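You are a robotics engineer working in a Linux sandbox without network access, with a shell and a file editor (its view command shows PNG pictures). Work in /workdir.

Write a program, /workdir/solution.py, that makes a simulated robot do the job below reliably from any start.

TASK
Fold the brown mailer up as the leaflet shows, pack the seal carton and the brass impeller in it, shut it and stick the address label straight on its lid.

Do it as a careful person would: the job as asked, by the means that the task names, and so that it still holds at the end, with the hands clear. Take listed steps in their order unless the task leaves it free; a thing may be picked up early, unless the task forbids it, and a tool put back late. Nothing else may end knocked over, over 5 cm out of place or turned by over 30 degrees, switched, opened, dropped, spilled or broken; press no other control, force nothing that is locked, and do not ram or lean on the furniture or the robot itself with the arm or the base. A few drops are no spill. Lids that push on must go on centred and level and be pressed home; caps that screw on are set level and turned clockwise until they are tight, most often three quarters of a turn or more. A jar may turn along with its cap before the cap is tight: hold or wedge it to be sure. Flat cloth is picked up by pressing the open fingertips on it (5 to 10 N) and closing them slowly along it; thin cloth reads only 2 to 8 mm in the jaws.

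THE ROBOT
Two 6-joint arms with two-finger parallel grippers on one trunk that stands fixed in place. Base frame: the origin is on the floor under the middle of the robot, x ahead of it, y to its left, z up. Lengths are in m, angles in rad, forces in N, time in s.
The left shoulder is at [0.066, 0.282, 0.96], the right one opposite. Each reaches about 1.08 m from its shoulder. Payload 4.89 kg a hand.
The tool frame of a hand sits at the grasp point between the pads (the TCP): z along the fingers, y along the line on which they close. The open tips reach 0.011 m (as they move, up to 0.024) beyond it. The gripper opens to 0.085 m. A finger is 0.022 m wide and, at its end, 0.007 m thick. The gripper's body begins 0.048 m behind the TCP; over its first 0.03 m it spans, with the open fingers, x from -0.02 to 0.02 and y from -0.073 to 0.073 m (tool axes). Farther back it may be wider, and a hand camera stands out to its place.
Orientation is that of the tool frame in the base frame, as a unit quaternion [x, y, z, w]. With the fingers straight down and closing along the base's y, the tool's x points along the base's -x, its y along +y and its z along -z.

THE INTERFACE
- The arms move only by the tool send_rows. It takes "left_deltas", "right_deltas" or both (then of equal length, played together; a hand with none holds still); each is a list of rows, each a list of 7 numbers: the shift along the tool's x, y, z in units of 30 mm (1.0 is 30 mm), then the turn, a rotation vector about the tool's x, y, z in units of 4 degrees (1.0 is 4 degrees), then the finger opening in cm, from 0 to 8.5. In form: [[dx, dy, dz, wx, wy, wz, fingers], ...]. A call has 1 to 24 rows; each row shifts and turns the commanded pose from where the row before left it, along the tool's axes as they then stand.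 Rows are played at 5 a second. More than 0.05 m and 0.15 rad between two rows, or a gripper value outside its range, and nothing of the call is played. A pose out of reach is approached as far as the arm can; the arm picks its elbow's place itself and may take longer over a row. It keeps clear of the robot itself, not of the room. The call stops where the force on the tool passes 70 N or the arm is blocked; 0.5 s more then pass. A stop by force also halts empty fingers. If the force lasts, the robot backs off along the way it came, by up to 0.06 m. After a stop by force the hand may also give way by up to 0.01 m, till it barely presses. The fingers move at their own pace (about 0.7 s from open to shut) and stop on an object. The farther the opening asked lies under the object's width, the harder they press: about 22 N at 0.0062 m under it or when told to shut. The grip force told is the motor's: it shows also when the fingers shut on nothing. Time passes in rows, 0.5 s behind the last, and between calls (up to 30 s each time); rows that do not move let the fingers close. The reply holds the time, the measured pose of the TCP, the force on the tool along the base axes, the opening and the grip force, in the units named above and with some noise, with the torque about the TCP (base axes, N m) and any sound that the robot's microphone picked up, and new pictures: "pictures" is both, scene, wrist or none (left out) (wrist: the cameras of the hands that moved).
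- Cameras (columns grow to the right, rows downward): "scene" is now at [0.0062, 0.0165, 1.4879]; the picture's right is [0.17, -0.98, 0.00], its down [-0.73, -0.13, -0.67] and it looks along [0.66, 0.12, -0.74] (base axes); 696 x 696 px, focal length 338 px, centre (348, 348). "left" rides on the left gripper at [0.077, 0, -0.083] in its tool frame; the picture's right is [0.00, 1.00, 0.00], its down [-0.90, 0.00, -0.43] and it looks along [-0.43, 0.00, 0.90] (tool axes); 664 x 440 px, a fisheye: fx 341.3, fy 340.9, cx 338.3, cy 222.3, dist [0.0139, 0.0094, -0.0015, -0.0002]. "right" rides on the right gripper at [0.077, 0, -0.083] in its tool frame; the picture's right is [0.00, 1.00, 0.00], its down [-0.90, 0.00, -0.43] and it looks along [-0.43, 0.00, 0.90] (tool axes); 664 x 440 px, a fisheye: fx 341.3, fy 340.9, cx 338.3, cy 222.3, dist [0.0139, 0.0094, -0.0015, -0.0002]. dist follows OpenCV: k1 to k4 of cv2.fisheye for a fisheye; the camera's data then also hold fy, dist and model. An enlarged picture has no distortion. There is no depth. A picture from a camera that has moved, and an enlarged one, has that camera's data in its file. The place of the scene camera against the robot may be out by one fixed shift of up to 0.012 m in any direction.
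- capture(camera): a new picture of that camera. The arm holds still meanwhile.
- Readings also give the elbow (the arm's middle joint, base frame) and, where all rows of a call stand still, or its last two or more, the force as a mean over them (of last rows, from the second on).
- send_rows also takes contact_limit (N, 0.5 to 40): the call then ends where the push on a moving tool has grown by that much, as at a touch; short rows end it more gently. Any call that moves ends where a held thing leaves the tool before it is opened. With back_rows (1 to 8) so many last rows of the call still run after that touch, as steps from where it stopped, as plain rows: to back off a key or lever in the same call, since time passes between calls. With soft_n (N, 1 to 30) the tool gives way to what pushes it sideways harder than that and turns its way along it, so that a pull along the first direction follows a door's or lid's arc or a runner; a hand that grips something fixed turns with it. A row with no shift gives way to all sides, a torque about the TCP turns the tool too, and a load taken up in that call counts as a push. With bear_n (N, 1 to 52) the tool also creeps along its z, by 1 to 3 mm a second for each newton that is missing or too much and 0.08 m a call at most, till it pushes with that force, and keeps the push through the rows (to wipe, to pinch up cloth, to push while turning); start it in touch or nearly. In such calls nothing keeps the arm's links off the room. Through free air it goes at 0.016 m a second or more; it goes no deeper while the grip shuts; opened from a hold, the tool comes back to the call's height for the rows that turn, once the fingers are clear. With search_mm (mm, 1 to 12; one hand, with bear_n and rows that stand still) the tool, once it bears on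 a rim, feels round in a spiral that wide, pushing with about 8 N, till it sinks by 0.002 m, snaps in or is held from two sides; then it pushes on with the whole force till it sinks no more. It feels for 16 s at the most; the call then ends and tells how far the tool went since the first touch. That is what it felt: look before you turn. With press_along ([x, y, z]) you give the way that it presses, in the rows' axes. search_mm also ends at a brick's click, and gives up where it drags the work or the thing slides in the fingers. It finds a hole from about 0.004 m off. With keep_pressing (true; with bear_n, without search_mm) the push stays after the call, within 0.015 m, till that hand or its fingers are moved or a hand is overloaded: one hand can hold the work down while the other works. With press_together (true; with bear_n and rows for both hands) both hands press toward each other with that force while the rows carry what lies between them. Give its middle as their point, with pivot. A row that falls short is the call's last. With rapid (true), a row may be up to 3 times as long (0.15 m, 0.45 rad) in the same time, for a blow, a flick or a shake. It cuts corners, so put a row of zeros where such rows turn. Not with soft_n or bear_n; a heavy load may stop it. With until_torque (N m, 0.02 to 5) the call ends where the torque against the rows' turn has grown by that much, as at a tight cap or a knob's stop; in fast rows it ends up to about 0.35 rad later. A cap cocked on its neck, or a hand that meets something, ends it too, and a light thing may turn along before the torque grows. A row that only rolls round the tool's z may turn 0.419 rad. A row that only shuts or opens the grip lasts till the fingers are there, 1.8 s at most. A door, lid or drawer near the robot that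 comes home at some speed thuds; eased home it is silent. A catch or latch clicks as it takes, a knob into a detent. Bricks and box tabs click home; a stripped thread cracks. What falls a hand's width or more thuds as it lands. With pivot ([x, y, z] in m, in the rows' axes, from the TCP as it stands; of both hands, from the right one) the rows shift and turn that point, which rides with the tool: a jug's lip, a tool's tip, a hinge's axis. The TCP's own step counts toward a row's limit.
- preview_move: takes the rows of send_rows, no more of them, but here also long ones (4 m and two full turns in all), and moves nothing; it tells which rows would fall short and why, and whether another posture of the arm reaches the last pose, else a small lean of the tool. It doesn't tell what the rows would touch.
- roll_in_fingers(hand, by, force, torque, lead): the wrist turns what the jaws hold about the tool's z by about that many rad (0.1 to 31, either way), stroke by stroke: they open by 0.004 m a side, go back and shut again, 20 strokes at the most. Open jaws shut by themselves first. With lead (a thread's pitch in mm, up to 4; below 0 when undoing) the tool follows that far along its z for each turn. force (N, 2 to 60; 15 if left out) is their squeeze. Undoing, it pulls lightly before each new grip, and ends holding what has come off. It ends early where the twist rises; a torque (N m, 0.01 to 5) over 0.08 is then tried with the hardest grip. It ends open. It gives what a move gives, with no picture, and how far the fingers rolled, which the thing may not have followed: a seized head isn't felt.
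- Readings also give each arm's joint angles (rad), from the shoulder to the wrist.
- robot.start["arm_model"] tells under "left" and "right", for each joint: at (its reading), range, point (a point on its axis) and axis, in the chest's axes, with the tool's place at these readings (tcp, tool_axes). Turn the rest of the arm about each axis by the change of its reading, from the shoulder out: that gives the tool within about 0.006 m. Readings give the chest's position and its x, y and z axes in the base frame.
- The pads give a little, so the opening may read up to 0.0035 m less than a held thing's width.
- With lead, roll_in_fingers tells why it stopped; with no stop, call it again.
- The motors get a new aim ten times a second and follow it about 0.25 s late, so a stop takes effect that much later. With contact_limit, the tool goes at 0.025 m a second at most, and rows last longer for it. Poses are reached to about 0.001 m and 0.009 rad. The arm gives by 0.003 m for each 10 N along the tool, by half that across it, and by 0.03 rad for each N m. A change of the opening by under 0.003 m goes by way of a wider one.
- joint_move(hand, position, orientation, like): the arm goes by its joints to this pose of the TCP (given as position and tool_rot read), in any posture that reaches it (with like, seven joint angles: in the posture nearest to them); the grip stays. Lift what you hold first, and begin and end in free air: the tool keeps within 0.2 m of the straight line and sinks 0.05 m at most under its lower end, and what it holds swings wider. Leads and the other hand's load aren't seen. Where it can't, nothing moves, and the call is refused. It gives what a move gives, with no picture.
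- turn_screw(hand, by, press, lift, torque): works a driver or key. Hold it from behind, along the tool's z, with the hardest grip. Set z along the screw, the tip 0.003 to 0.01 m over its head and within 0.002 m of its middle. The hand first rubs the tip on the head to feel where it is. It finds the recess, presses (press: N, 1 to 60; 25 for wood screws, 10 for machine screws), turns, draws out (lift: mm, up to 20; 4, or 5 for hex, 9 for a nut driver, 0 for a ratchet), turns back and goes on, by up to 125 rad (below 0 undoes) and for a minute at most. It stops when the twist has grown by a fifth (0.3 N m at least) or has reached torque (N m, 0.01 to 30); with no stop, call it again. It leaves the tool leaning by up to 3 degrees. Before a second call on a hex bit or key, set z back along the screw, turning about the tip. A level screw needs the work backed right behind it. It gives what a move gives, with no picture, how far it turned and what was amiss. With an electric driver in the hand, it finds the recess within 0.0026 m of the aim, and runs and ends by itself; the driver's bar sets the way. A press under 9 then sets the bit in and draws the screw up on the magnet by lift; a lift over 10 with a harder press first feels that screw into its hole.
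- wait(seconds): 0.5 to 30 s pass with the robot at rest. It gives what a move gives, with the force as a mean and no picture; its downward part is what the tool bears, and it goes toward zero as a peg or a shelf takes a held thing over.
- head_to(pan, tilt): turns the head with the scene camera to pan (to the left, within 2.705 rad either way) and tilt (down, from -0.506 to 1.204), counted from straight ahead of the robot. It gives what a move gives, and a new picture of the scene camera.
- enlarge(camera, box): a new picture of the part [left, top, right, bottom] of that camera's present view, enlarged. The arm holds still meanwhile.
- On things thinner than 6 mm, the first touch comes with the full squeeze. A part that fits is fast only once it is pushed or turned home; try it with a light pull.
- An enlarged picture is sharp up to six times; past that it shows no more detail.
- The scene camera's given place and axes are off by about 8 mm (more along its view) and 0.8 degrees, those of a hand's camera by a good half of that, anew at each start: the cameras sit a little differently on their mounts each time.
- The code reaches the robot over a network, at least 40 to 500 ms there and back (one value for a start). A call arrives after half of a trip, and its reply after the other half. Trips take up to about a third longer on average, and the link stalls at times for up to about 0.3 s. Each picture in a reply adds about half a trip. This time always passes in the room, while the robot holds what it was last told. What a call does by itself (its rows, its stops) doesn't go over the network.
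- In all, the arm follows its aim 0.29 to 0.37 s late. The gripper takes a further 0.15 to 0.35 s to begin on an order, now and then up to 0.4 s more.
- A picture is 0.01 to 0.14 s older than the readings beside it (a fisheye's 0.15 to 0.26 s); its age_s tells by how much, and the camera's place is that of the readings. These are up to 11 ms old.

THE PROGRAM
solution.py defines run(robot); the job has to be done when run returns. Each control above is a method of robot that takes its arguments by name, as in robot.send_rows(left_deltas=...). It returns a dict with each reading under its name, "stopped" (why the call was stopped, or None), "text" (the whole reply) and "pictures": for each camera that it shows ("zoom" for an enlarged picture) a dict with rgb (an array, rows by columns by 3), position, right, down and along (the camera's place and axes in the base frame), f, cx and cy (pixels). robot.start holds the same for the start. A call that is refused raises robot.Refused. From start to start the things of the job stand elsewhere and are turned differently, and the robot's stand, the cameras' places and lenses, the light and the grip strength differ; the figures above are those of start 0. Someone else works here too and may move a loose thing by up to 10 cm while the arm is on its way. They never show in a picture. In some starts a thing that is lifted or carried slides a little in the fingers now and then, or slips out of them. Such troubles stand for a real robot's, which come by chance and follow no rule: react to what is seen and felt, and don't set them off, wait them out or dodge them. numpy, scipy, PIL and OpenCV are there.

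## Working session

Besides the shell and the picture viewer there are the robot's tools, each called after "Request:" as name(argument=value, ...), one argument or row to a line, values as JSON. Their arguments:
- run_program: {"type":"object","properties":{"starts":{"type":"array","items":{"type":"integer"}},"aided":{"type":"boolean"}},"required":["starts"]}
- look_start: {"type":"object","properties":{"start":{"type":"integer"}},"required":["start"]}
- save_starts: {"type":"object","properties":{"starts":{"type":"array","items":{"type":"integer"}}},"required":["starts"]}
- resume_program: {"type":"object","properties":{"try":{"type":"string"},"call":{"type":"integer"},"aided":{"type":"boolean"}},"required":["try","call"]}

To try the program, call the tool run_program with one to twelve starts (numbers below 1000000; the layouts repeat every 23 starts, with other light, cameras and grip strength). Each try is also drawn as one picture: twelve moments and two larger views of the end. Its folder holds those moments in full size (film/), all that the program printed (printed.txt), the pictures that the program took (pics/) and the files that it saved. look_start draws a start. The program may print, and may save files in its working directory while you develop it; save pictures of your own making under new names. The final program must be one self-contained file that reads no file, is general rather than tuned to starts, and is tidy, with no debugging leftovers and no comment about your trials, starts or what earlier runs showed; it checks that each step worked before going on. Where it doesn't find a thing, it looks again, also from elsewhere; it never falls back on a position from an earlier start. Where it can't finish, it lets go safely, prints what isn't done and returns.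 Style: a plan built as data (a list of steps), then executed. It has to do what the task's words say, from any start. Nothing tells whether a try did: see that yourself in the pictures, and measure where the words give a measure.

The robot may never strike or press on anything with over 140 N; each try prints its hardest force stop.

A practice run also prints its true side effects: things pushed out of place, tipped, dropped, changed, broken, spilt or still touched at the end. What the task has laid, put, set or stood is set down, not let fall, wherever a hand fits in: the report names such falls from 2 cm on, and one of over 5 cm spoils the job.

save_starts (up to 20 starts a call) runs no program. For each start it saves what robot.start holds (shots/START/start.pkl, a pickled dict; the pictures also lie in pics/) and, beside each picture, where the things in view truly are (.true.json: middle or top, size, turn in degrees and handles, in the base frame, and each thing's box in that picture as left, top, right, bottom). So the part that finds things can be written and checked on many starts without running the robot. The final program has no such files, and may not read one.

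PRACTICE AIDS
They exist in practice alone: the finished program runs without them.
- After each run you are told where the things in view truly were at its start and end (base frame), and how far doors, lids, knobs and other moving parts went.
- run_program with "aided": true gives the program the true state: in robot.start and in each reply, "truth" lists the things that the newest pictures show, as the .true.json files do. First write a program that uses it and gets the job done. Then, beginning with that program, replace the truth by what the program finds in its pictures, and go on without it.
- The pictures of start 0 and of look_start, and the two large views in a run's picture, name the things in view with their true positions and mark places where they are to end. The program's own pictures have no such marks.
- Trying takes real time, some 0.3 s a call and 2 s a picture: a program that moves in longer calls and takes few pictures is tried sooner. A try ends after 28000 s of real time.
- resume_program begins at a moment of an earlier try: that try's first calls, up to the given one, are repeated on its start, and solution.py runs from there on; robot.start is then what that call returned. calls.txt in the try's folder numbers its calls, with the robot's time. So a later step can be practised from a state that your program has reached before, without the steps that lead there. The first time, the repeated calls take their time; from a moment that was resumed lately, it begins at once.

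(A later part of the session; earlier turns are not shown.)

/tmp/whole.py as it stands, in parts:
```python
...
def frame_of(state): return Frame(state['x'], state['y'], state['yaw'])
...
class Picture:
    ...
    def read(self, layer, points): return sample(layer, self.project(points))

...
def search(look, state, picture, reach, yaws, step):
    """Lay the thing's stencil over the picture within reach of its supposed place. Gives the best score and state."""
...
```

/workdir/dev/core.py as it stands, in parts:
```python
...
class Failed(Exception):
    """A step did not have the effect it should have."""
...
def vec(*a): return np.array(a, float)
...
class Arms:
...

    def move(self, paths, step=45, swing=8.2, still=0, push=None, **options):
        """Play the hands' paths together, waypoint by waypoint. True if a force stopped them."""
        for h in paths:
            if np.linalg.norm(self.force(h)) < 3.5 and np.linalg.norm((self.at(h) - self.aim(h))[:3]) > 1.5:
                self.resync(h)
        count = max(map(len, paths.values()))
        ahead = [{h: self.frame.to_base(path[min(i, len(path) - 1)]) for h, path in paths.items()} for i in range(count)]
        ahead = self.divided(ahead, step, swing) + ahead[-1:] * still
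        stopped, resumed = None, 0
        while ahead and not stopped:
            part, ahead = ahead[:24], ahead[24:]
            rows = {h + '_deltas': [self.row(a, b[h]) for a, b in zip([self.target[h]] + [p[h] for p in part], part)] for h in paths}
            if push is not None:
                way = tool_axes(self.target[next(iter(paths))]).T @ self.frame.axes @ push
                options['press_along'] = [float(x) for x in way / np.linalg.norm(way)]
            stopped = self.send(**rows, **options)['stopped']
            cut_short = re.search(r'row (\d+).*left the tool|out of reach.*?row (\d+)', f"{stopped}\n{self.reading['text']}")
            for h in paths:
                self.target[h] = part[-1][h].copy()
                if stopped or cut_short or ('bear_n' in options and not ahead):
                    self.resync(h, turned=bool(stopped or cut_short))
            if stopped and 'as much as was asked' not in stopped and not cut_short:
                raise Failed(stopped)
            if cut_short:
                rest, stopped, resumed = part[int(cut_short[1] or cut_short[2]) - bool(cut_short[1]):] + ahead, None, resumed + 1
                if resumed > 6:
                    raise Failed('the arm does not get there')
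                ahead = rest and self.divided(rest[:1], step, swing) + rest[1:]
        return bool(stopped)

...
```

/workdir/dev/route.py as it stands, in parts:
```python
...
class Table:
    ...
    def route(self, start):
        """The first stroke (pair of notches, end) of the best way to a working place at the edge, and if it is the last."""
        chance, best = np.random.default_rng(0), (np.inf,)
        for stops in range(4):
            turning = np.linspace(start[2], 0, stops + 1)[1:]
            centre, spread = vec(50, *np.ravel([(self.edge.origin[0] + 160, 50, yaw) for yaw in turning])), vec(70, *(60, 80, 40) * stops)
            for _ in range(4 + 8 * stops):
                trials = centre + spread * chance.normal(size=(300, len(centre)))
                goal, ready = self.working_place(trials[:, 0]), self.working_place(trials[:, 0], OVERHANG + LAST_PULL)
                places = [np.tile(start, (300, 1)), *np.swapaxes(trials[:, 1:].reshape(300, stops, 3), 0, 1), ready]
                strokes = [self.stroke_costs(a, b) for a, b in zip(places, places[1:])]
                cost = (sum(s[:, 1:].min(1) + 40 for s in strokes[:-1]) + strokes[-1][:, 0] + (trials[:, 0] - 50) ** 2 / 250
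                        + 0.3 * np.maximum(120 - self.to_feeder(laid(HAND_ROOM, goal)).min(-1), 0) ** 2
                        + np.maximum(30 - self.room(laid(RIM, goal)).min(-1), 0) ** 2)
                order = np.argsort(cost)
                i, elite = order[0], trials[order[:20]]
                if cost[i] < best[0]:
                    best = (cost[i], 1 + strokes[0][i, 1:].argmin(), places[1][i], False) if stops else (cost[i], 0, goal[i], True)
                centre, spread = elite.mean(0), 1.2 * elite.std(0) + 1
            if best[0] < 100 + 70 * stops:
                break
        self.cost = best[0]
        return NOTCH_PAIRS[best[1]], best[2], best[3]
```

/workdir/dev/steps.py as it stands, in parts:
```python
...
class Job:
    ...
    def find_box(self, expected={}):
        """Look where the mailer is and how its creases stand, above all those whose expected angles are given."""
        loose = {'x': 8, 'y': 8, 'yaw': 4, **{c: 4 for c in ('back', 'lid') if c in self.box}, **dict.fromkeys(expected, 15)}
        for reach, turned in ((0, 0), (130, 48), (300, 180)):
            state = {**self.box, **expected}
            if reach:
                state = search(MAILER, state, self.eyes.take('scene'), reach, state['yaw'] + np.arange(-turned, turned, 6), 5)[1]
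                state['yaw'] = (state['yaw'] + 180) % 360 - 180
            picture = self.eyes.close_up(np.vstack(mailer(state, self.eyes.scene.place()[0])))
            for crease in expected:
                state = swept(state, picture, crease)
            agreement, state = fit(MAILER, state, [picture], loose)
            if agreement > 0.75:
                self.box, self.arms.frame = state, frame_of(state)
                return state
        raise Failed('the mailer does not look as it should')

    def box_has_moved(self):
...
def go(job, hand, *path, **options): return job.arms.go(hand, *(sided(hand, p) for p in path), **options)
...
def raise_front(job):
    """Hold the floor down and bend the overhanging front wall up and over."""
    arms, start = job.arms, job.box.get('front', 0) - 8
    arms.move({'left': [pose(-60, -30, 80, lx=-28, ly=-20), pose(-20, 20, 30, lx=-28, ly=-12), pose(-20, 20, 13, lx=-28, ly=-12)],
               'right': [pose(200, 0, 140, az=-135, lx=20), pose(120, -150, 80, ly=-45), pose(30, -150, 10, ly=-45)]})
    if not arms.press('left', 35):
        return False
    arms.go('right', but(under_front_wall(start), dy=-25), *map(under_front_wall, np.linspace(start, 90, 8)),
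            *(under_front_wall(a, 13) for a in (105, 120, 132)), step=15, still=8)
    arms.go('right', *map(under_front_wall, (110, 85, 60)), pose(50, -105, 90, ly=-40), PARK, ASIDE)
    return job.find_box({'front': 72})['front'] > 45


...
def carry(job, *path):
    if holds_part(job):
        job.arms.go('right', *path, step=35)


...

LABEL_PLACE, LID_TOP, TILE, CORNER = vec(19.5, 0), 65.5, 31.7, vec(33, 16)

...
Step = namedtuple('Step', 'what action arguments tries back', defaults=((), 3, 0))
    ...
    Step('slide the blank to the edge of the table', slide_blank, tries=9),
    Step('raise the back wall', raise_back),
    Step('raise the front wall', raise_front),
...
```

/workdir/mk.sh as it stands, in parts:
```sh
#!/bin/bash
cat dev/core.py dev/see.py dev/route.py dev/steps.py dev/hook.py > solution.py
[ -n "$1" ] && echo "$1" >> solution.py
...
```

```bash
cd /workdir && cat > dev/stat.py <<'E'
import re,sys,glob,numpy as np
from collections import defaultdict
V=defaultdict(list)
for d in sorted(sum([glob.glob(f'/workdir/runs/{r}_start*') for r in sys.argv[1:]],[])):
    L=open(d+'/log.txt').read().split('\n'); pend=[]; last={}; ev=[]; force=[]
    for l in L:
        m=re.match(r'(\d+) (\w+): (\w+)',l)
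        if m:
            k='%02d %s'%(int(m[1]),m[2])
            for p in pend:
                V[k,'q'].append(float(re.search(r'q([\d.]+)',p)[1]))
                e=re.search(r'true-est\(([-\d.]+) ([-\d.]+) z\S+ yaw ([-\d.]+)',p)
                if e: V[k,'err'].append(np.hypot(float(e[1]),float(e[2])))
                for n,a in re.findall(r'(\w+) (-?\d+)/',p):
                    if n not in('Ba','Li') or m[2] in('raise_back','right_back_wall'): V[k,n].append(float(a))
            if force: V[k,'F'].append(max(force))
            pend=[]; force=[]
        elif l.startswith('    fit'): pend.append(l)
        elif l.startswith('      c'):
            force+=[np.linalg.norm([float(x) for x in f.split()]) for f in re.findall(r'F\[([^\]]+)\]',l)]
        elif l.startswith('    find'):
            f=re.match(r'    find (c\d+) (\w+) (\w+) (\[.*?\])? ?true (\[.*\])?',l)
            if f[3]=='False': ev.append('%s %s not found'%(f[1],f[2]))
            elif f[5]:
                a,t=[np.array([float(x) for x in s[1:-1].split()]) for s in (f[4],f[5])]
                V['find',f[2]].append(np.linalg.norm((a-t)[:2]))
                if V['find',f[2]][-1]>6: ev.append('%s %s off %.0f'%(f[1],f[2],V['find',f[2]][-1]))
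        elif '!!' in l and 'click' not in l and 'as much' not in l and 'row 7' not in l: ev.append(l.strip()[:110])
    if ev: print(d.split('/')[-1],ev)
keys=sorted({k for k,_ in V})
for k in keys: print(k,' '.join(('%s %.2f'%(n,min(v)) if n=='q' else '%s<%.0f'%(n,max(v)) if n in('err','F') else '%s %.0f..%.0f'%(n,min(v),max(v))) for (kk,n),v in V.items() if kk==k))
E
python3 dev/stat.py 050 051; grep -h "find c" runs/050_start1/log.txt | cut -c1-100; for s in 1 2 4 5; do grep "find c" runs/050_start$s/log.txt | tail -4 | cut -c1-90; done
```

```text
00 survey q 0.91 err<1 F<1
01 make_room F<2
02 make_room F<2
03 slide_blank q 0.96 err<3 F<7
04 raise_back q 0.95 err<2 Ba 81..84 Li -0..2 F<24
05 raise_front q 0.97 err<3 Fr 51..54 F<32
06 hold_front q 0.96 err<3 F<6
07 fold_ears q 0.97 err<3 LFE 90..90 LBE 74..78 F<2
08 hold_front q 0.98 err<4 F<3
09 fold_ears q 0.99 err<3 RFE 90..90 RBE 75..80 F<2
10 right_back_wall q 0.99 err<4 Ba 79..83 Li 0..1 F<2
11 roll_side q 0.91 err<4 RO 89..90 F<52
12 hold_front q 0.94 err<4 F<3
13 roll_side q 0.90 err<4 LO 89..90 F<51
14 push_inland q 0.89 err<4 F<5
15 pack q 0.89 err<4 F<2
16 pack q 0.88 err<4 F<3
17 take_wing F<2
18 fold_tuck q 0.86 err<3 Tu 54..63 F<6
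19 take_wing F<3
20 swing_wings q 0.85 err<3 LW 49..52 RW 49..53 F<8
21 pinch_wings q 0.85 err<3 LW 89..96 RW 89..96 F<3
22 shut_lid q 0.71 err<5 Tu 90..90 F<14
23 peel_label F<7
24 lay_label q 0.86 err<3 F<7
25 press_label q 0.82 err<4 Tu 78..90 F<3
26 clear_hands F<1
find label 0..4 carton 0..3 impeller 0..3
    find c13 label True [686.5 349.4   1.7] true [688. 352. -89.]
    find c13 carton True [ 833. -327.   71.] true [ 834. -328. -110.]
    find c13 impeller True [ 966. -136.    0.] true [ 967. -136.  139.]
    find c15 impeller True [ 966. -136.    0.] true [ 967. -136.  139.]
    find c24 impeller True [ 679.2 -318.9    0. ] true [ 680. -319.  139.]
    find c120 carton True [ 833. -328.   71.] true [ 834. -328. -110.]
    find c134 carton True [684.4   2.4   0. ] true [ 683.    2. -180.]
    find c138 impeller True [ 679.2 -318.9    0. ] true [ 680. -319.  139.]
    find c150 impeller True [681.8 -56.2   0. ] true [681. -57. 107.]
    find c120 carton True [ 833. -328.   71.] true [ 834. -328. -110.]
    find c134 carton True [684.4   2.4   0. ] true [ 683.    2. -180.]
    find c138 impeller True [ 679.2 -318.9    0. ] true [ 680. -319.  139.]
    find c150 impeller True [681.8 -56.2   0. ] true [681. -57. 107.]
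    find c134 carton True [ 681.4 -321.4  -22. ] true [ 682. -321.  -22.]
    find c148 carton True [688.3  15.9   0. ] true [687.  16.  -1.]
    find c152 impeller True [ 783.5 -318.4    0. ] true [ 784. -319.   49.]
    find c164 impeller True [686.5 -42.7   0. ] true [686. -43.  17.]
    find c135 carton True [ 679.1 -272.1   45. ] true [ 679. -272. -135.]
    find c149 carton True [687.3  63.4   0. ] true [ 686.   63. -180.]
    find c153 impeller True [ 776.5 -273.3    0. ] true [ 776. -274.  149.]
    find c165 impeller True [687.1   2.9   0. ] true [686.   2. 117.]
    find c137 carton True [ 678.6 -321.   -90. ] true [ 679. -320.  -89.]
    find c151 carton True [685.4  15.1   0. ] true [685.  16. 179.]
    find c155 impeller True [ 774.3 -320.9    0. ] true [ 775. -321.   85.]
    find c167 impeller True [684.6 -44.7   0. ] true [684. -45.  53.]
```

```bash
cd /workdir && python3 - <<'E'
s=open('dev/steps.py').read()
def rep(a,b):
    global s
    assert s.count(a)==1,(a,s.count(a)); s=s.replace(a,b)
rep('''        for reach, turned in ((0, 0), (130, 48), (300, 180)):
            state = {**self.box, **expected}
''','''        best, best_state = 0.6, None
        for reach, turned in ((0, 0), (130, 48), (300, 180)):
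            state = {**self.box, **expected}
''')
rep('''            if agreement > 0.75:
                self.box, self.arms.frame = state, frame_of(state)
                return state
        raise Failed('the mailer does not look as it should')
''','''            if agreement > best + 0.05:
                best, best_state = agreement, state
            if best > 0.75:
                break
        if best_state is None:
            raise Failed('the mailer does not look as it should')
        self.box, self.arms.frame = best_state, frame_of(best_state)
        return self.box
''')
rep("best, best_state = 0.6, None","best, best_state = 0.55, None")
rep("['front'] > 45","['front'] > 38")
rep("Step('raise the back wall', raise_back),","Step('raise the back wall', raise_back, back=1),")
rep("vec(19.5, 0), 65.5","vec(19.5, -2.5), 65.5")
rep("job.arms.go('right', *path, step=35)","job.arms.go('right', *path, step=35, carrying=True)")
open('dev/steps.py','w').write(s)
s=open('dev/core.py').read()
rep("def move(self, paths, step=45, swing=8.2, still=0, push=None, **options):","def move(self, paths, step=45, swing=8.2, still=0, push=None, carrying=False, **options):")
rep('True if a force stopped them."""','True if a touch or the loss of what is carried stopped them."""')
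rep("            if cut_short:\n","            if cut_short and not (carrying and cut_short[1]):\n")
open('dev/core.py','w').write(s)
s=open('dev/route.py').read()
rep("        self.cost = best[0]\n","")
open('dev/route.py','w').write(s)
E
./mk.sh
```

```text
(no output)
```

Request:
run_program(
  starts=[23,24,26,29,32,35,36,38,25,27,28,34],
  aided=true,
)

```text
start 23: the program ran to its end; ended at 601 s after 288 calls; force stops 0; side effects: none; picture: runs/052_start23/film.png
truly, at the start (base frame, m): brown mailer middle [0.724, 0.101, 0.741], turned -103.0 degrees; seal carton middle [0.834, -0.19, 0.749], turned -50.0 degrees; brown mailer inside top [0.728, 0.1, 0.743], turned -103.0 degrees; brass impeller middle [0.728, -0.191, 0.749], turned 21.0 degrees; address label middle [0.857, 0.378, 0.815], turned -76.0 degrees; brown mailer left front ear middle [0.666, 0.233, 0.741], turned to -0.0 degrees (shut 90.0, open 0.0); brown mailer left wall top middle [0.761, 0.257, 0.741], turned to 0.0 degrees (shut 90.0, open 0.0); brown mailer left outer wall middle [0.753, 0.223, 0.741], turned to -0.0 degrees (shut 90.0, open 0.0); brown mailer left inner wall middle [0.769, 0.29, 0.741], turned to 0.0 degrees (shut 90.0, open 0.0); brown mailer front wall middle [0.639, 0.122, 0.741], turned to 0.0 degrees (shut 90.0, open 0.0); brown mailer left back ear middle [0.835, 0.193, 0.741], turned to 0.0 degrees (shut 90.0, open 0.0); label feeder middle [0.891, 0.387, 0.777], turned -76.0 degrees; brown mailer right inner wall middle [0.679, -0.088, 0.741], turned to 0.0 degrees (shut 90.0, open 0.0); brown mailer back wall middle [0.81, 0.081, 0.741], turned to -0.0 degrees (shut 90.0, open 0.0); brown mailer right wall top middle [0.687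, -0.054, 0.741], turned to 0.0 degrees (shut 90.0, open 0.0); brown mailer right front ear middle [0.613, 0.009, 0.741], turned to -0.0 degrees (shut 90.0, open 0.0)
truly, at the end (base frame, m): brown mailer middle [0.684, 0.053, 0.741], turned -89.0 degrees; address label middle [0.684, 0.035, 0.805], turned -89.0 degrees; brown mailer left wall top middle [0.682, 0.144, 0.804], turned to 92.8 degrees (shut 90.0, open 0.0); brown mailer right wall top middle [0.685, -0.037, 0.805], turned to 89.1 degrees (shut 90.0, open 0.0); brown mailer left outer wall middle [0.682, 0.147, 0.773], turned to 89.6 degrees (shut 90.0, open 0.0); brown mailer right outer wall middle [0.685, -0.04, 0.773], turned to 89.6 degrees (shut 90.0, open 0.0); brown mailer left inner wall middle [0.682, 0.14, 0.773], turned to 86.5 degrees (shut 90.0, open 0.0); brown mailer right inner wall middle [0.685, -0.033, 0.774], turned to 90.3 degrees (shut 90.0, open 0.0); brown mailer left lid wing middle [0.684, 0.134, 0.779], turned to 94.1 degrees (shut 90.0, open 0.0); brown mailer right lid wing middle [0.687, -0.028, 0.779], turned to 91.7 degrees (shut 90.0, open 0.0); scrap tray middle [0.73, -0.47, 0.755], turned -90.0 degrees; brown mailer lid middle [0.684, 0.053, 0.802], turned to 91.8 degrees (shut 90.0, open 0.0); label feeder middle [0.891, 0.387, 0.777], turned -76.0 degrees; brown mailer front wall middle [0.627, 0.052, 0.773], turned to 89.0 degrees (shut 90.0, open 0.0); brown mailer tuck flap middle [0.63, 0.052, 0.772], turned to 87.7 degrees (shut 90.0, open 0.0); brown mailer back wall middle [0.74, 0.054, 0.773], turned to 90.6 degrees (shut 90.0, open 0.0)
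truly, parts that move: brown mailer left front ear turns from 90 (shut) to 0 (open) degrees: -0 at the start, -0 to 159.9 on the way, 89.5 at the end; brown mailer left wall top turns from 90 (shut) to 0 (open) degrees: 0 at the start, 0 to 93.5 on the way, 92.8 at the end; brown mailer left outer wall turns from 90 (shut) to 0 (open) degrees: -0 at the start, -0 to 90.4 on the way, 89.6 at the end; brown mailer left inner wall turns from 90 (shut) to 0 (open) degrees: 0 at the start, 0 to 102.9 on the way, 86.5 at the end; brown mailer front wall turns from 90 (shut) to 0 (open) degrees: 0 at the start, -1.1 to 132.9 on the way, 89 at the end; brown mailer left back ear turns from 90 (shut) to 0 (open) degrees: 0 at the start, -21.6 to 145.3 on the way, 89.5 at the end; brown mailer right inner wall turns from 90 (shut) to 0 (open) degrees: 0 at the start, 0 to 120.2 on the way, 90.3 at the end; brown mailer back wall turns from 90 (shut) to 0 (open) degrees: -0 at the start, -0.8 to 144.2 on the way, 90.6 at the end
The mailer is folded, packed, shut and labelled.
repeats 15:pack

start 24: the program ran to its end; ended at 545 s after 256 calls; force stops 0; side effects: none; picture: runs/052_start24/film.png
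truly, at the start (base frame, m): brown mailer middle [0.743, 0.005, 0.741], turned -83.0 degrees; seal carton middle [0.834, -0.328, 0.749], turned -110.0 degrees; brown mailer inside top [0.747, 0.006, 0.743], turned -83.0 degrees; brass impeller middle [0.967, -0.136, 0.749], turned 139.0 degrees; address label middle [0.688, 0.352, 0.815], turned -89.0 degrees; brown mailer left inner wall middle [0.72, 0.198, 0.741], turned to 0.0 degrees (shut 90.0, open 0.0); brown mailer left wall top middle [0.724, 0.164, 0.741], turned to 0.0 degrees (shut 90.0, open 0.0); brown mailer left outer wall middle [0.728, 0.129, 0.741], turned to -0.0 degrees (shut 90.0, open 0.0); label feeder middle [0.723, 0.353, 0.777], turned -89.0 degrees; brown mailer left front ear middle [0.644, 0.109, 0.741], turned to -0.0 degrees (shut 90.0, open 0.0); brown mailer left back ear middle [0.816, 0.13, 0.741], turned to 0.0 degrees (shut 90.0, open 0.0); brown mailer front wall middle [0.656, -0.006, 0.741], turned to 0.0 degrees (shut 90.0, open 0.0); brown mailer left lid wing middle [0.904, 0.131, 0.741], turned to 0.0 degrees (shut 90.0, open 0.0); brown mailer back wall middle [0.831, 0.016, 0.741], turned to -0.0 degrees (shut 90.0, open 0.0); brown mailer lid middle [0.917, 0.026, 0.741], turned to -0.0 degrees (shut 90.0, open 0.0); brown mailer right front ear middle [0.671, -0.12, 0.741], turned to -0.0 degrees (shut 90.0, open 0.0)
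truly, at the end (base frame, m): brown mailer middle [0.685, -0.036, 0.741], turned -89.0 degrees; address label middle [0.685, -0.054, 0.804], turned -89.0 degrees; label feeder middle [0.723, 0.353, 0.777], turned -89.0 degrees; brown mailer left wall top middle [0.684, 0.054, 0.805], turned to 90.1 degrees (shut 90.0, open 0.0); brown mailer right wall top middle [0.687, -0.126, 0.805], turned to 81.2 degrees (shut 90.0, open 0.0); brown mailer left outer wall middle [0.684, 0.058, 0.773], turned to 89.6 degrees (shut 90.0, open 0.0); brown mailer right outer wall middle [0.687, -0.13, 0.773], turned to 89.6 degrees (shut 90.0, open 0.0); brown mailer left inner wall middle [0.684, 0.05, 0.774], turned to 89.2 degrees (shut 90.0, open 0.0); brown mailer right inner wall middle [0.687, -0.122, 0.775], turned to 98.1 degrees (shut 90.0, open 0.0); brown mailer left lid wing middle [0.686, 0.044, 0.779], turned to 93.8 degrees (shut 90.0, open 0.0); brown mailer right lid wing middle [0.688, -0.116, 0.779], turned to 95.3 degrees (shut 90.0, open 0.0); scrap tray middle [0.73, -0.52, 0.755], turned -90.0 degrees; brown mailer lid middle [0.686, -0.036, 0.802], turned to 91.9 degrees (shut 90.0, open 0.0); brown mailer front wall middle [0.628, -0.037, 0.773], turned to 88.7 degrees (shut 90.0, open 0.0); brown mailer tuck flap middle [0.632, -0.037, 0.772], turned to 87.6 degrees (shut 90.0, open 0.0); brown mailer back wall middle [0.742, -0.035, 0.773], turned to 90.5 degrees (shut 90.0, open 0.0)
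truly, parts that move: brown mailer left inner wall turns from 90 (shut) to 0 (open) degrees: 0 at the start, 0 to 106.1 on the way, 89.2 at the end; brown mailer left wall top turns from 90 (shut) to 0 (open) degrees: 0 at the start, 0 to 91.2 on the way, 90.1 at the end; brown mailer left outer wall turns from 90 (shut) to 0 (open) degrees: -0 at the start, -0 to 90.4 on the way, 89.6 at the end; brown mailer left front ear turns from 90 (shut) to 0 (open) degrees: -0 at the start, -0 to 159.6 on the way, 89.5 at the end; brown mailer left back ear turns from 90 (shut) to 0 (open) degrees: 0 at the start, -22.2 to 149.2 on the way, 89.5 at the end; brown mailer front wall turns from 90 (shut) to 0 (open) degrees: 0 at the start, -1 to 134.1 on the way, 88.7 at the end; brown mailer left lid wing turns from 90 (shut) to 0 (open) degrees: 0 at the start, -0.9 to 169.7 on the way, 93.8 at the end; brown mailer back wall turns from 90 (shut) to 0 (open) degrees: -0 at the start, -0.7 to 144.4 on the way, 90.5 at the end
The mailer is folded, packed, shut and labelled.
repeats

start 26: the program ran to its end; ended at 621 s after 291 calls; force stops 0; side effects: none; picture: runs/052_start26/film.png
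truly, at the start (base frame, m): brown mailer middle [0.81, 0.042, 0.741], turned 32.0 degrees; seal carton middle [0.847, -0.25, 0.749], turned 97.0 degrees; brown mailer inside top [0.808, 0.045, 0.743], turned 32.0 degrees; brass impeller middle [0.933, -0.304, 0.749], turned -60.0 degrees; address label middle [0.806, 0.379, 0.815], turned -129.0 degrees; scrap tray middle [0.73, -0.52, 0.755], turned -90.0 degrees; brown mailer tuck flap middle [0.672, 0.259, 0.741], turned to -0.0 degrees (shut 90.0, open 0.0); brown mailer left lid wing middle [0.628, 0.133, 0.741], turned to 0.0 degrees (shut 90.0, open 0.0); brown mailer lid middle [0.717, 0.189, 0.741], turned to -0.0 degrees (shut 90.0, open 0.0); brown mailer back wall middle [0.763, 0.116, 0.741], turned to -0.0 degrees (shut 90.0, open 0.0); brown mailer left back ear middle [0.667, 0.053, 0.741], turned to 0.0 degrees (shut 90.0, open 0.0); brown mailer left front ear middle [0.76, -0.093, 0.741], turned to -0.0 degrees (shut 90.0, open 0.0); brown mailer right lid wing middle [0.805, 0.246, 0.741], turned to 0.0 degrees (shut 90.0, open 0.0); brown mailer left inner wall middle [0.646, -0.062, 0.741], turned to 0.0 degrees (shut 90.0, open 0.0); label feeder middle [0.834, 0.357, 0.777], turned -129.0 degrees; brown mailer left wall top middle [0.675, -0.044, 0.741], turned to 0.0 degrees (shut 90.0, open 0.0)
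truly, at the end (base frame, m): brown mailer middle [0.707, -0.011, 0.741], turned -87.0 degrees; address label middle [0.711, -0.03, 0.804], turned -86.0 degrees; brown mailer right wall top middle [0.712, -0.101, 0.805], turned to 87.4 degrees (shut 90.0, open 0.0); brown mailer left wall top middle [0.702, 0.079, 0.804], turned to 91.4 degrees (shut 90.0, open 0.0); brown mailer right outer wall middle [0.712, -0.105, 0.773], turned to 89.6 degrees (shut 90.0, open 0.0); brown mailer left outer wall middle [0.702, 0.082, 0.773], turned to 89.6 degrees (shut 90.0, open 0.0); brown mailer right inner wall middle [0.712, -0.098, 0.774], turned to 92.0 degrees (shut 90.0, open 0.0); brown mailer right lid wing middle [0.713, -0.092, 0.779], turned to 93.6 degrees (shut 90.0, open 0.0); brown mailer left inner wall middle [0.702, 0.075, 0.773], turned to 88.0 degrees (shut 90.0, open 0.0); brown mailer left lid wing middle [0.704, 0.069, 0.779], turned to 94.6 degrees (shut 90.0, open 0.0); label feeder middle [0.834, 0.357, 0.777], turned -129.0 degrees; scrap tray middle [0.73, -0.52, 0.755], turned -90.0 degrees; brown mailer lid middle [0.708, -0.011, 0.802], turned to 91.8 degrees (shut 90.0, open 0.0); brown mailer front wall middle [0.65, -0.014, 0.773], turned to 89.0 degrees (shut 90.0, open 0.0); brown mailer tuck flap middle [0.653, -0.014, 0.772], turned to 87.7 degrees (shut 90.0, open 0.0); brown mailer back wall middle [0.763, -0.008, 0.773], turned to 90.6 degrees (shut 90.0, open 0.0)
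truly, parts that move: brown mailer tuck flap turns from 90 (shut) to 0 (open) degrees: -0 at the start, -0.3 to 120.1 on the way, 87.7 at the end; brown mailer left lid wing turns from 90 (shut) to 0 (open) degrees: 0 at the start, -2.6 to 172 on the way, 94.6 at the end; brown mailer lid turns from 90 (shut) to 0 (open) degrees: -0 at the start, -1.6 to 91.8 on the way, 91.8 at the end; brown mailer back wall turns from 90 (shut) to 0 (open) degrees: -0 at the start, -0.9 to 141.9 on the way, 90.6 at the end; brown mailer left back ear turns from 90 (shut) to 0 (open) degrees: 0 at the start, -14.6 to 148.4 on the way, 89.7 at the end; brown mailer left front ear turns from 90 (shut) to 0 (open) degrees: -0 at the start, -1.9 to 155.3 on the way, 89.5 at the end; brown mailer right lid wing turns from 90 (shut) to 0 (open) degrees: 0 at the start, 0 to 172 on the way, 93.6 at the end; brown mailer left inner wall turns from 90 (shut) to 0 (open) degrees: 0 at the start, 0 to 109.9 on the way, 88 at the end
The mailer is folded, packed, shut and labelled.
repeats 3:slide_blank 3:slide_blank

start 29: the program ran to its end; ended at 595 s after 261 calls; force stops 0; side effects: none; picture: runs/052_start29/film.png
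truly, at the start (base frame, m): brown mailer middle [0.746, 0.055, 0.741], turned -87.0 degrees; seal carton middle [0.942, -0.162, 0.749], turned -74.0 degrees; brown mailer inside top [0.75, 0.055, 0.743], turned -87.0 degrees; brass impeller middle [0.843, -0.25, 0.749], turned -80.0 degrees; address label middle [0.933, 0.448, 0.815], turned -114.0 degrees; brown mailer left inner wall middle [0.737, 0.249, 0.741], turned to 0.0 degrees (shut 90.0, open 0.0); brown mailer left wall top middle [0.739, 0.215, 0.741], turned to 0.0 degrees (shut 90.0, open 0.0); brown mailer left front ear middle [0.654, 0.166, 0.741], turned to -0.0 degrees (shut 90.0, open 0.0); brown mailer left outer wall middle [0.74, 0.18, 0.741], turned to -0.0 degrees (shut 90.0, open 0.0); brown mailer left back ear middle [0.827, 0.174, 0.741], turned to 0.0 degrees (shut 90.0, open 0.0); scrap tray middle [0.78, -0.47, 0.755], turned -90.0 degrees; brown mailer right inner wall middle [0.755, -0.139, 0.741], turned to 0.0 degrees (shut 90.0, open 0.0); brown mailer front wall middle [0.658, 0.051, 0.741], turned to -0.0 degrees (shut 90.0, open 0.0); label feeder middle [0.966, 0.433, 0.777], turned -114.0 degrees; brown mailer right wall top middle [0.753, -0.105, 0.741], turned to 0.0 degrees (shut 90.0, open 0.0); brown mailer right front ear middle [0.665, -0.064, 0.741], turned to -0.0 degrees (shut 90.0, open 0.0)
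truly, at the end (base frame, m): brown mailer middle [0.741, 0.051, 0.741], turned -89.0 degrees; address label middle [0.743, 0.034, 0.804], turned -89.0 degrees; brown mailer left wall top middle [0.739, 0.141, 0.804], turned to 91.1 degrees (shut 90.0, open 0.0); brown mailer right wall top middle [0.743, -0.039, 0.805], turned to 85.2 degrees (shut 90.0, open 0.0); brown mailer left outer wall middle [0.739, 0.145, 0.773], turned to 89.6 degrees (shut 90.0, open 0.0); brown mailer right outer wall middle [0.743, -0.042, 0.773], turned to 89.6 degrees (shut 90.0, open 0.0); brown mailer right inner wall middle [0.743, -0.035, 0.774], turned to 94.1 degrees (shut 90.0, open 0.0); brown mailer left inner wall middle [0.739, 0.138, 0.773], turned to 88.3 degrees (shut 90.0, open 0.0); brown mailer left lid wing middle [0.74, 0.132, 0.779], turned to 92.4 degrees (shut 90.0, open 0.0); brown mailer right lid wing middle [0.744, -0.029, 0.779], turned to 94.5 degrees (shut 90.0, open 0.0); scrap tray middle [0.78, -0.47, 0.755], turned -90.0 degrees; brown mailer lid middle [0.742, 0.051, 0.802], turned to 91.6 degrees (shut 90.0, open 0.0); brown mailer front wall middle [0.684, 0.05, 0.773], turned to 88.8 degrees (shut 90.0, open 0.0); brown mailer tuck flap middle [0.687, 0.05, 0.772], turned to 87.9 degrees (shut 90.0, open 0.0); label feeder middle [0.966, 0.433, 0.777], turned -115.0 degrees; brown mailer back wall middle [0.797, 0.053, 0.773], turned to 90.8 degrees (shut 90.0, open 0.0)
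truly, parts that move: brown mailer left inner wall turns from 90 (shut) to 0 (open) degrees: 0 at the start, 0 to 104.9 on the way, 88.3 at the end; brown mailer left wall top turns from 90 (shut) to 0 (open) degrees: 0 at the start, 0 to 92.2 on the way, 91.1 at the end; brown mailer left front ear turns from 90 (shut) to 0 (open) degrees: -0 at the start, -1 to 156.9 on the way, 89.5 at the end; brown mailer left outer wall turns from 90 (shut) to 0 (open) degrees: -0 at the start, -0 to 90.4 on the way, 89.6 at the end; brown mailer left back ear turns from 90 (shut) to 0 (open) degrees: 0 at the start, -15 to 150.3 on the way, 89.5 at the end; brown mailer right inner wall turns from 90 (shut) to 0 (open) degrees: 0 at the start, 0 to 118.5 on the way, 94.1 at the end; brown mailer front wall turns from 90 (shut) to 0 (open) degrees: -0 at the start, -1.2 to 134.8 on the way, 88.8 at the end; brown mailer right wall top turns from 90 (shut) to 0 (open) degrees: 0 at the start, 0 to 86.9 on the way, 85.2 at the end
The mailer is folded, packed, shut and labelled.
repeats

start 32: the program ran to its end; ended at 527 s after 271 calls; force stops 0; side effects: none; picture: runs/052_start32/film.png
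truly, at the start (base frame, m): brown mailer middle [0.729, 0.074, 0.741], turned -101.0 degrees; seal carton middle [0.762, -0.312, 0.749], turned -167.0 degrees; brown mailer inside top [0.733, 0.073, 0.743], turned -101.0 degrees; brass impeller middle [0.876, -0.177, 0.749], turned 13.0 degrees; address label middle [0.858, 0.358, 0.815], turned -105.0 degrees; brown mailer left front ear middle [0.667, 0.204, 0.741], turned to -0.0 degrees (shut 90.0, open 0.0); scrap tray middle [0.73, -0.52, 0.755], turned -90.0 degrees; brown mailer front wall middle [0.643, 0.092, 0.741], turned to 0.0 degrees (shut 90.0, open 0.0); brown mailer right inner wall middle [0.691, -0.116, 0.741], turned to 0.0 degrees (shut 90.0, open 0.0); brown mailer left outer wall middle [0.754, 0.197, 0.741], turned to -0.0 degrees (shut 90.0, open 0.0); brown mailer left wall top middle [0.761, 0.231, 0.741], turned to 0.0 degrees (shut 90.0, open 0.0); brown mailer right wall top middle [0.698, -0.082, 0.741], turned to 0.0 degrees (shut 90.0, open 0.0); brown mailer left inner wall middle [0.768, 0.265, 0.741], turned to 0.0 degrees (shut 90.0, open 0.0); brown mailer right outer wall middle [0.705, -0.048, 0.741], turned to -0.0 degrees (shut 90.0, open 0.0); brown mailer right front ear middle [0.622, -0.021, 0.741], turned to -0.0 degrees (shut 90.0, open 0.0); brown mailer right back ear middle [0.791, -0.056, 0.741], turned to 0.0 degrees (shut 90.0, open 0.0)
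truly, at the end (base frame, m): brown mailer middle [0.694, 0.009, 0.741], turned -88.0 degrees; address label middle [0.695, -0.01, 0.804], turned -87.0 degrees; brown mailer right wall top middle [0.698, -0.081, 0.805], turned to 88.3 degrees (shut 90.0, open 0.0); brown mailer left wall top middle [0.69, 0.099, 0.804], turned to 91.1 degrees (shut 90.0, open 0.0); brown mailer right outer wall middle [0.698, -0.084, 0.773], turned to 89.6 degrees (shut 90.0, open 0.0); brown mailer left outer wall middle [0.69, 0.103, 0.773], turned to 89.6 degrees (shut 90.0, open 0.0); brown mailer right inner wall middle [0.697, -0.077, 0.774], turned to 91.0 degrees (shut 90.0, open 0.0); brown mailer right lid wing middle [0.699, -0.072, 0.779], turned to 91.6 degrees (shut 90.0, open 0.0); brown mailer left inner wall middle [0.69, 0.096, 0.773], turned to 88.2 degrees (shut 90.0, open 0.0); brown mailer left lid wing middle [0.692, 0.091, 0.779], turned to 91.5 degrees (shut 90.0, open 0.0); scrap tray middle [0.73, -0.52, 0.755], turned -90.0 degrees; brown mailer lid middle [0.695, 0.009, 0.802], turned to 91.8 degrees (shut 90.0, open 0.0); label feeder middle [0.892, 0.349, 0.777], turned -105.0 degrees; brown mailer front wall middle [0.637, 0.007, 0.773], turned to 89.0 degrees (shut 90.0, open 0.0); brown mailer tuck flap middle [0.64, 0.007, 0.772], turned to 87.8 degrees (shut 90.0, open 0.0); brown mailer back wall middle [0.75, 0.012, 0.773], turned to 90.6 degrees (shut 90.0, open 0.0)
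truly, parts that move: brown mailer left front ear turns from 90 (shut) to 0 (open) degrees: -0 at the start, -0 to 158.6 on the way, 89.5 at the end; brown mailer front wall turns from 90 (shut) to 0 (open) degrees: 0 at the start, -1.3 to 133.7 on the way, 89 at the end; brown mailer right inner wall turns from 90 (shut) to 0 (open) degrees: 0 at the start, 0 to 121.3 on the way, 91 at the end; brown mailer left outer wall turns from 90 (shut) to 0 (open) degrees: -0 at the start, -0 to 90.4 on the way, 89.6 at the end; brown mailer left wall top turns from 90 (shut) to 0 (open) degrees: 0 at the start, 0 to 92.7 on the way, 91.1 at the end; brown mailer right wall top turns from 90 (shut) to 0 (open) degrees: 0 at the start, 0 to 89.9 on the way, 88.3 at the end; brown mailer left inner wall turns from 90 (shut) to 0 (open) degrees: 0 at the start, 0 to 100.3 on the way, 88.2 at the end; brown mailer right outer wall turns from 90 (shut) to 0 (open) degrees: -0 at the start, -0 to 90.4 on the way, 89.6 at the end
The mailer is folded, packed, shut and labelled.
repeats 15:pack

start 35: the program ran to its end; ended at 562 s after 263 calls; force stops 0; side effects: none; picture: runs/052_start35/film.png
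truly, at the start (base frame, m): brown mailer middle [0.741, -0.012, 0.741], turned -84.0 degrees; seal carton middle [0.832, -0.349, 0.749], turned -5.0 degrees; brown mailer inside top [0.745, -0.012, 0.743], turned -84.0 degrees; brass impeller middle [0.912, -0.222, 0.749], turned 125.0 degrees; address label middle [0.89, 0.386, 0.815], turned -94.0 degrees; brown mailer left inner wall middle [0.722, 0.181, 0.741], turned to 0.0 degrees (shut 90.0, open 0.0); brown mailer left front ear middle [0.643, 0.094, 0.741], turned to -0.0 degrees (shut 90.0, open 0.0); brown mailer left wall top middle [0.725, 0.147, 0.741], turned to 0.0 degrees (shut 90.0, open 0.0); brown mailer left outer wall middle [0.729, 0.112, 0.741], turned to -0.0 degrees (shut 90.0, open 0.0); brown mailer right inner wall middle [0.76, -0.206, 0.741], turned to 0.0 degrees (shut 90.0, open 0.0); brown mailer right wall top middle [0.756, -0.172, 0.741], turned to 0.0 degrees (shut 90.0, open 0.0); brown mailer right front ear middle [0.666, -0.135, 0.741], turned to -0.0 degrees (shut 90.0, open 0.0); brown mailer right outer wall middle [0.753, -0.137, 0.741], turned to -0.0 degrees (shut 90.0, open 0.0); brown mailer left back ear middle [0.816, 0.11, 0.741], turned to 0.0 degrees (shut 90.0, open 0.0); brown mailer front wall middle [0.654, -0.021, 0.741], turned to -0.0 degrees (shut 90.0, open 0.0); brown mailer right back ear middle [0.838, -0.119, 0.741], turned to 0.0 degrees (shut 90.0, open 0.0)
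truly, at the end (base frame, m): brown mailer middle [0.734, 0.026, 0.741], turned -89.0 degrees; address label middle [0.734, 0.008, 0.804], turned -89.0 degrees; brown mailer right wall top middle [0.737, -0.064, 0.805], turned to 84.2 degrees (shut 90.0, open 0.0); brown mailer left wall top middle [0.732, 0.117, 0.805], turned to 90.1 degrees (shut 90.0, open 0.0); brown mailer right outer wall middle [0.737, -0.067, 0.773], turned to 89.6 degrees (shut 90.0, open 0.0); brown mailer left outer wall middle [0.732, 0.12, 0.773], turned to 89.6 degrees (shut 90.0, open 0.0); brown mailer right inner wall middle [0.737, -0.06, 0.774], turned to 95.1 degrees (shut 90.0, open 0.0); brown mailer right lid wing middle [0.738, -0.054, 0.779], turned to 93.2 degrees (shut 90.0, open 0.0); brown mailer left inner wall middle [0.732, 0.113, 0.774], turned to 89.2 degrees (shut 90.0, open 0.0); brown mailer left lid wing middle [0.734, 0.107, 0.779], turned to 92.7 degrees (shut 90.0, open 0.0); label feeder middle [0.926, 0.383, 0.777], turned -94.0 degrees; brown mailer lid middle [0.735, 0.026, 0.802], turned to 91.8 degrees (shut 90.0, open 0.0); scrap tray middle [0.78, -0.52, 0.755], turned -90.0 degrees; brown mailer front wall middle [0.677, 0.025, 0.773], turned to 89.0 degrees (shut 90.0, open 0.0); brown mailer tuck flap middle [0.681, 0.025, 0.772], turned to 87.7 degrees (shut 90.0, open 0.0); brown mailer back wall middle [0.791, 0.028, 0.773], turned to 90.6 degrees (shut 90.0, open 0.0)
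truly, parts that move: brown mailer left inner wall turns from 90 (shut) to 0 (open) degrees: 0 at the start, 0 to 109.5 on the way, 89.2 at the end; brown mailer left front ear turns from 90 (shut) to 0 (open) degrees: -0 at the start, -0 to 159.8 on the way, 89.5 at the end; brown mailer left wall top turns from 90 (shut) to 0 (open) degrees: 0 at the start, 0 to 91.6 on the way, 90.1 at the end; brown mailer left outer wall turns from 90 (shut) to 0 (open) degrees: -0 at the start, -0 to 90.4 on the way, 89.6 at the end; brown mailer right inner wall turns from 90 (shut) to 0 (open) degrees: 0 at the start, 0 to 117.9 on the way, 95.1 at the end; brown mailer right wall top turns from 90 (shut) to 0 (open) degrees: 0 at the start, 0 to 86.5 on the way, 84.2 at the end; brown mailer right front ear turns from 90 (shut) to 0 (open) degrees: -0 at the start, -0 to 155.9 on the way, 89.5 at the end; brown mailer right outer wall turns from 90 (shut) to 0 (open) degrees: -0 at the start, -0 to 90.4 on the way, 89.6 at the end
The mailer is folded, packed, shut and labelled.
repeats

start 36: the program ran to its end; ended at 682 s after 287 calls; force stops 0; side effects: none; picture: runs/052_start36/film.png
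truly, at the start (base frame, m): brown mailer middle [0.827, 0.164, 0.741], turned 139.0 degrees; seal carton middle [0.842, -0.196, 0.749], turned 149.0 degrees; brown mailer inside top [0.825, 0.161, 0.743], turned 139.0 degrees; brass impeller middle [0.948, -0.096, 0.749], turned 114.0 degrees; address label middle [0.898, 0.437, 0.815], turned -68.0 degrees; brown mailer right inner wall middle [0.68, 0.291, 0.741], turned to 0.0 degrees (shut 90.0, open 0.0); brown mailer right wall top middle [0.706, 0.269, 0.741], turned to 0.0 degrees (shut 90.0, open 0.0); brown mailer right outer wall middle [0.732, 0.246, 0.741], turned to -0.0 degrees (shut 90.0, open 0.0); brown mailer right front ear middle [0.796, 0.305, 0.741], turned to -0.0 degrees (shut 90.0, open 0.0); brown mailer right back ear middle [0.683, 0.174, 0.741], turned to 0.0 degrees (shut 90.0, open 0.0); brown mailer right lid wing middle [0.633, 0.1, 0.741], turned to 0.0 degrees (shut 90.0, open 0.0); label feeder middle [0.931, 0.45, 0.777], turned -68.0 degrees; brown mailer front wall middle [0.884, 0.231, 0.741], turned to 0.0 degrees (shut 90.0, open 0.0); brown mailer back wall middle [0.77, 0.098, 0.741], turned to -0.0 degrees (shut 90.0, open 0.0); brown mailer lid middle [0.714, 0.032, 0.741], turned to -0.0 degrees (shut 90.0, open 0.0)
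truly, at the end (base frame, m): brown mailer middle [0.746, 0.06, 0.741], turned -91.0 degrees; brown mailer inside top [0.75, 0.06, 0.743], turned -91.0 degrees; address label middle [0.75, 0.043, 0.804], turned -92.0 degrees; brown mailer right wall top middle [0.745, -0.03, 0.805], turned to 87.7 degrees (shut 90.0, open 0.0); brown mailer left wall top middle [0.747, 0.15, 0.804], turned to 92.4 degrees (shut 90.0, open 0.0); brown mailer right outer wall middle [0.745, -0.034, 0.773], turned to 89.6 degrees (shut 90.0, open 0.0); brown mailer left outer wall middle [0.747, 0.153, 0.773], turned to 89.6 degrees (shut 90.0, open 0.0); brown mailer right inner wall middle [0.745, -0.027, 0.774], turned to 91.7 degrees (shut 90.0, open 0.0); brown mailer left inner wall middle [0.747, 0.146, 0.773], turned to 87.0 degrees (shut 90.0, open 0.0); brown mailer left lid wing middle [0.75, 0.14, 0.779], turned to 93.7 degrees (shut 90.0, open 0.0); brown mailer right lid wing middle [0.748, -0.02, 0.779], turned to 95.1 degrees (shut 90.0, open 0.0); scrap tray middle [0.78, -0.42, 0.755], turned -90.0 degrees; label feeder middle [0.931, 0.45, 0.777], turned -68.0 degrees; brown mailer lid middle [0.748, 0.06, 0.802], turned to 92.9 degrees (shut 90.0, open 0.0); brown mailer front wall middle [0.689, 0.061, 0.773], turned to 89.0 degrees (shut 90.0, open 0.0); brown mailer tuck flap middle [0.693, 0.061, 0.772], turned to 86.5 degrees (shut 90.0, open 0.0)
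truly, parts that move: brown mailer right inner wall turns from 90 (shut) to 0 (open) degrees: 0 at the start, 0 to 122 on the way, 91.7 at the end; brown mailer right wall top turns from 90 (shut) to 0 (open) degrees: 0 at the start, 0 to 88.9 on the way, 87.7 at the end; brown mailer right outer wall turns from 90 (shut) to 0 (open) degrees: -0 at the start, -0 to 90.4 on the way, 89.6 at the end; brown mailer right front ear turns from 90 (shut) to 0 (open) degrees: -0 at the start, -0 to 154.8 on the way, 89.5 at the end; brown mailer right back ear turns from 90 (shut) to 0 (open) degrees: 0 at the start, -14.9 to 149 on the way, 89.5 at the end; brown mailer right lid wing turns from 90 (shut) to 0 (open) degrees: 0 at the start, 0 to 172 on the way, 95.1 at the end; brown mailer front wall turns from 90 (shut) to 0 (open) degrees: 0 at the start, -1.1 to 133.9 on the way, 89 at the end; brown mailer back wall turns from 90 (shut) to 0 (open) degrees: -0 at the start, -0.7 to 142.1 on the way, 89.5 at the end
The mailer is folded, packed, shut and labelled.
repeats 3:slide_blank 3:slide_blank 3:slide_blank

start 38: the program ran to its end; ended at 617 s after 282 calls; force stops 0; side effects: none; picture: runs/052_start38/film.png
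truly, at the start (base frame, m): brown mailer middle [0.867, -0.032, 0.741], turned 124.0 degrees; seal carton middle [0.655, -0.312, 0.749], turned 140.0 degrees; brown mailer inside top [0.864, -0.034, 0.743], turned 124.0 degrees; brass impeller middle [0.822, -0.3, 0.749], turned -78.0 degrees; address label middle [0.881, 0.377, 0.815], turned -108.0 degrees; brown mailer tuck flap middle [0.653, -0.175, 0.741], turned to -0.0 degrees (shut 90.0, open 0.0); brown mailer left lid wing middle [0.78, -0.217, 0.741], turned to 0.0 degrees (shut 90.0, open 0.0); brown mailer lid middle [0.722, -0.129, 0.741], turned to -0.0 degrees (shut 90.0, open 0.0); brown mailer right lid wing middle [0.663, -0.042, 0.741], turned to 0.0 degrees (shut 90.0, open 0.0); brown mailer right inner wall middle [0.759, 0.129, 0.741], turned to 0.0 degrees (shut 90.0, open 0.0); brown mailer right back ear middle [0.731, 0.015, 0.741], turned to 0.0 degrees (shut 90.0, open 0.0); brown mailer left back ear middle [0.859, -0.176, 0.741], turned to 0.0 degrees (shut 90.0, open 0.0); brown mailer right wall top middle [0.778, 0.101, 0.741], turned to 0.0 degrees (shut 90.0, open 0.0); brown mailer back wall middle [0.794, -0.081, 0.741], turned to -0.0 degrees (shut 90.0, open 0.0); brown mailer right outer wall middle [0.797, 0.072, 0.741], turned to -0.0 degrees (shut 90.0, open 0.0); scrap tray middle [0.73, -0.52, 0.755], turned -90.0 degrees
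truly, at the end (base frame, m): brown mailer middle [0.688, 0.039, 0.741], turned -89.0 degrees; address label middle [0.689, 0.02, 0.804], turned -90.0 degrees; brown mailer left wall top middle [0.687, 0.129, 0.804], turned to 91.6 degrees (shut 90.0, open 0.0); brown mailer right wall top middle [0.689, -0.051, 0.805], turned to 87.6 degrees (shut 90.0, open 0.0); brown mailer left outer wall middle [0.687, 0.133, 0.773], turned to 89.6 degrees (shut 90.0, open 0.0); brown mailer right outer wall middle [0.689, -0.055, 0.773], turned to 89.6 degrees (shut 90.0, open 0.0); brown mailer left inner wall middle [0.687, 0.125, 0.773], turned to 87.8 degrees (shut 90.0, open 0.0); brown mailer left lid wing middle [0.688, 0.12, 0.779], turned to 92.1 degrees (shut 90.0, open 0.0); brown mailer right inner wall middle [0.689, -0.047, 0.774], turned to 91.8 degrees (shut 90.0, open 0.0); brown mailer right lid wing middle [0.69, -0.042, 0.779], turned to 93.3 degrees (shut 90.0, open 0.0); brown mailer lid middle [0.689, 0.039, 0.802], turned to 91.6 degrees (shut 90.0, open 0.0); brown mailer front wall middle [0.631, 0.038, 0.773], turned to 89.0 degrees (shut 90.0, open 0.0); brown mailer tuck flap middle [0.634, 0.038, 0.772], turned to 87.9 degrees (shut 90.0, open 0.0); scrap tray middle [0.73, -0.52, 0.755], turned -90.0 degrees; label feeder middle [0.915, 0.367, 0.777], turned -108.0 degrees; brown mailer back wall middle [0.744, 0.04, 0.773], turned to 90.8 degrees (shut 90.0, open 0.0)
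truly, parts that move: brown mailer tuck flap turns from 90 (shut) to 0 (open) degrees: -0 at the start, -0 to 115.4 on the way, 87.9 at the end; brown mailer left lid wing turns from 90 (shut) to 0 (open) degrees: 0 at the start, -1.8 to 167.6 on the way, 92.1 at the end; brown mailer lid turns from 90 (shut) to 0 (open) degrees: -0 at the start, -1.5 to 91.6 on the way, 91.6 at the end; brown mailer right lid wing turns from 90 (shut) to 0 (open) degrees: 0 at the start, 0 to 169.9 on the way, 93.3 at the end; brown mailer right inner wall turns from 90 (shut) to 0 (open) degrees: 0 at the start, 0 to 122.9 on the way, 91.8 at the end; brown mailer right back ear turns from 90 (shut) to 0 (open) degrees: 0 at the start, -14.5 to 146.6 on the way, 89.5 at the end; brown mailer left back ear turns from 90 (shut) to 0 (open) degrees: 0 at the start, -14.5 to 146.9 on the way, 89.5 at the end; brown mailer right wall top turns from 90 (shut) to 0 (open) degrees: 0 at the start, 0 to 88.9 on the way, 87.6 at the end
The mailer is folded, packed, shut and labelled.
repeats 0:survey 3:slide_blank 3:slide_blank

start 25: the program ran to its end; ended at 648 s after 268 calls; force stops 0; side effects: none; picture: runs/052_start25/film.png
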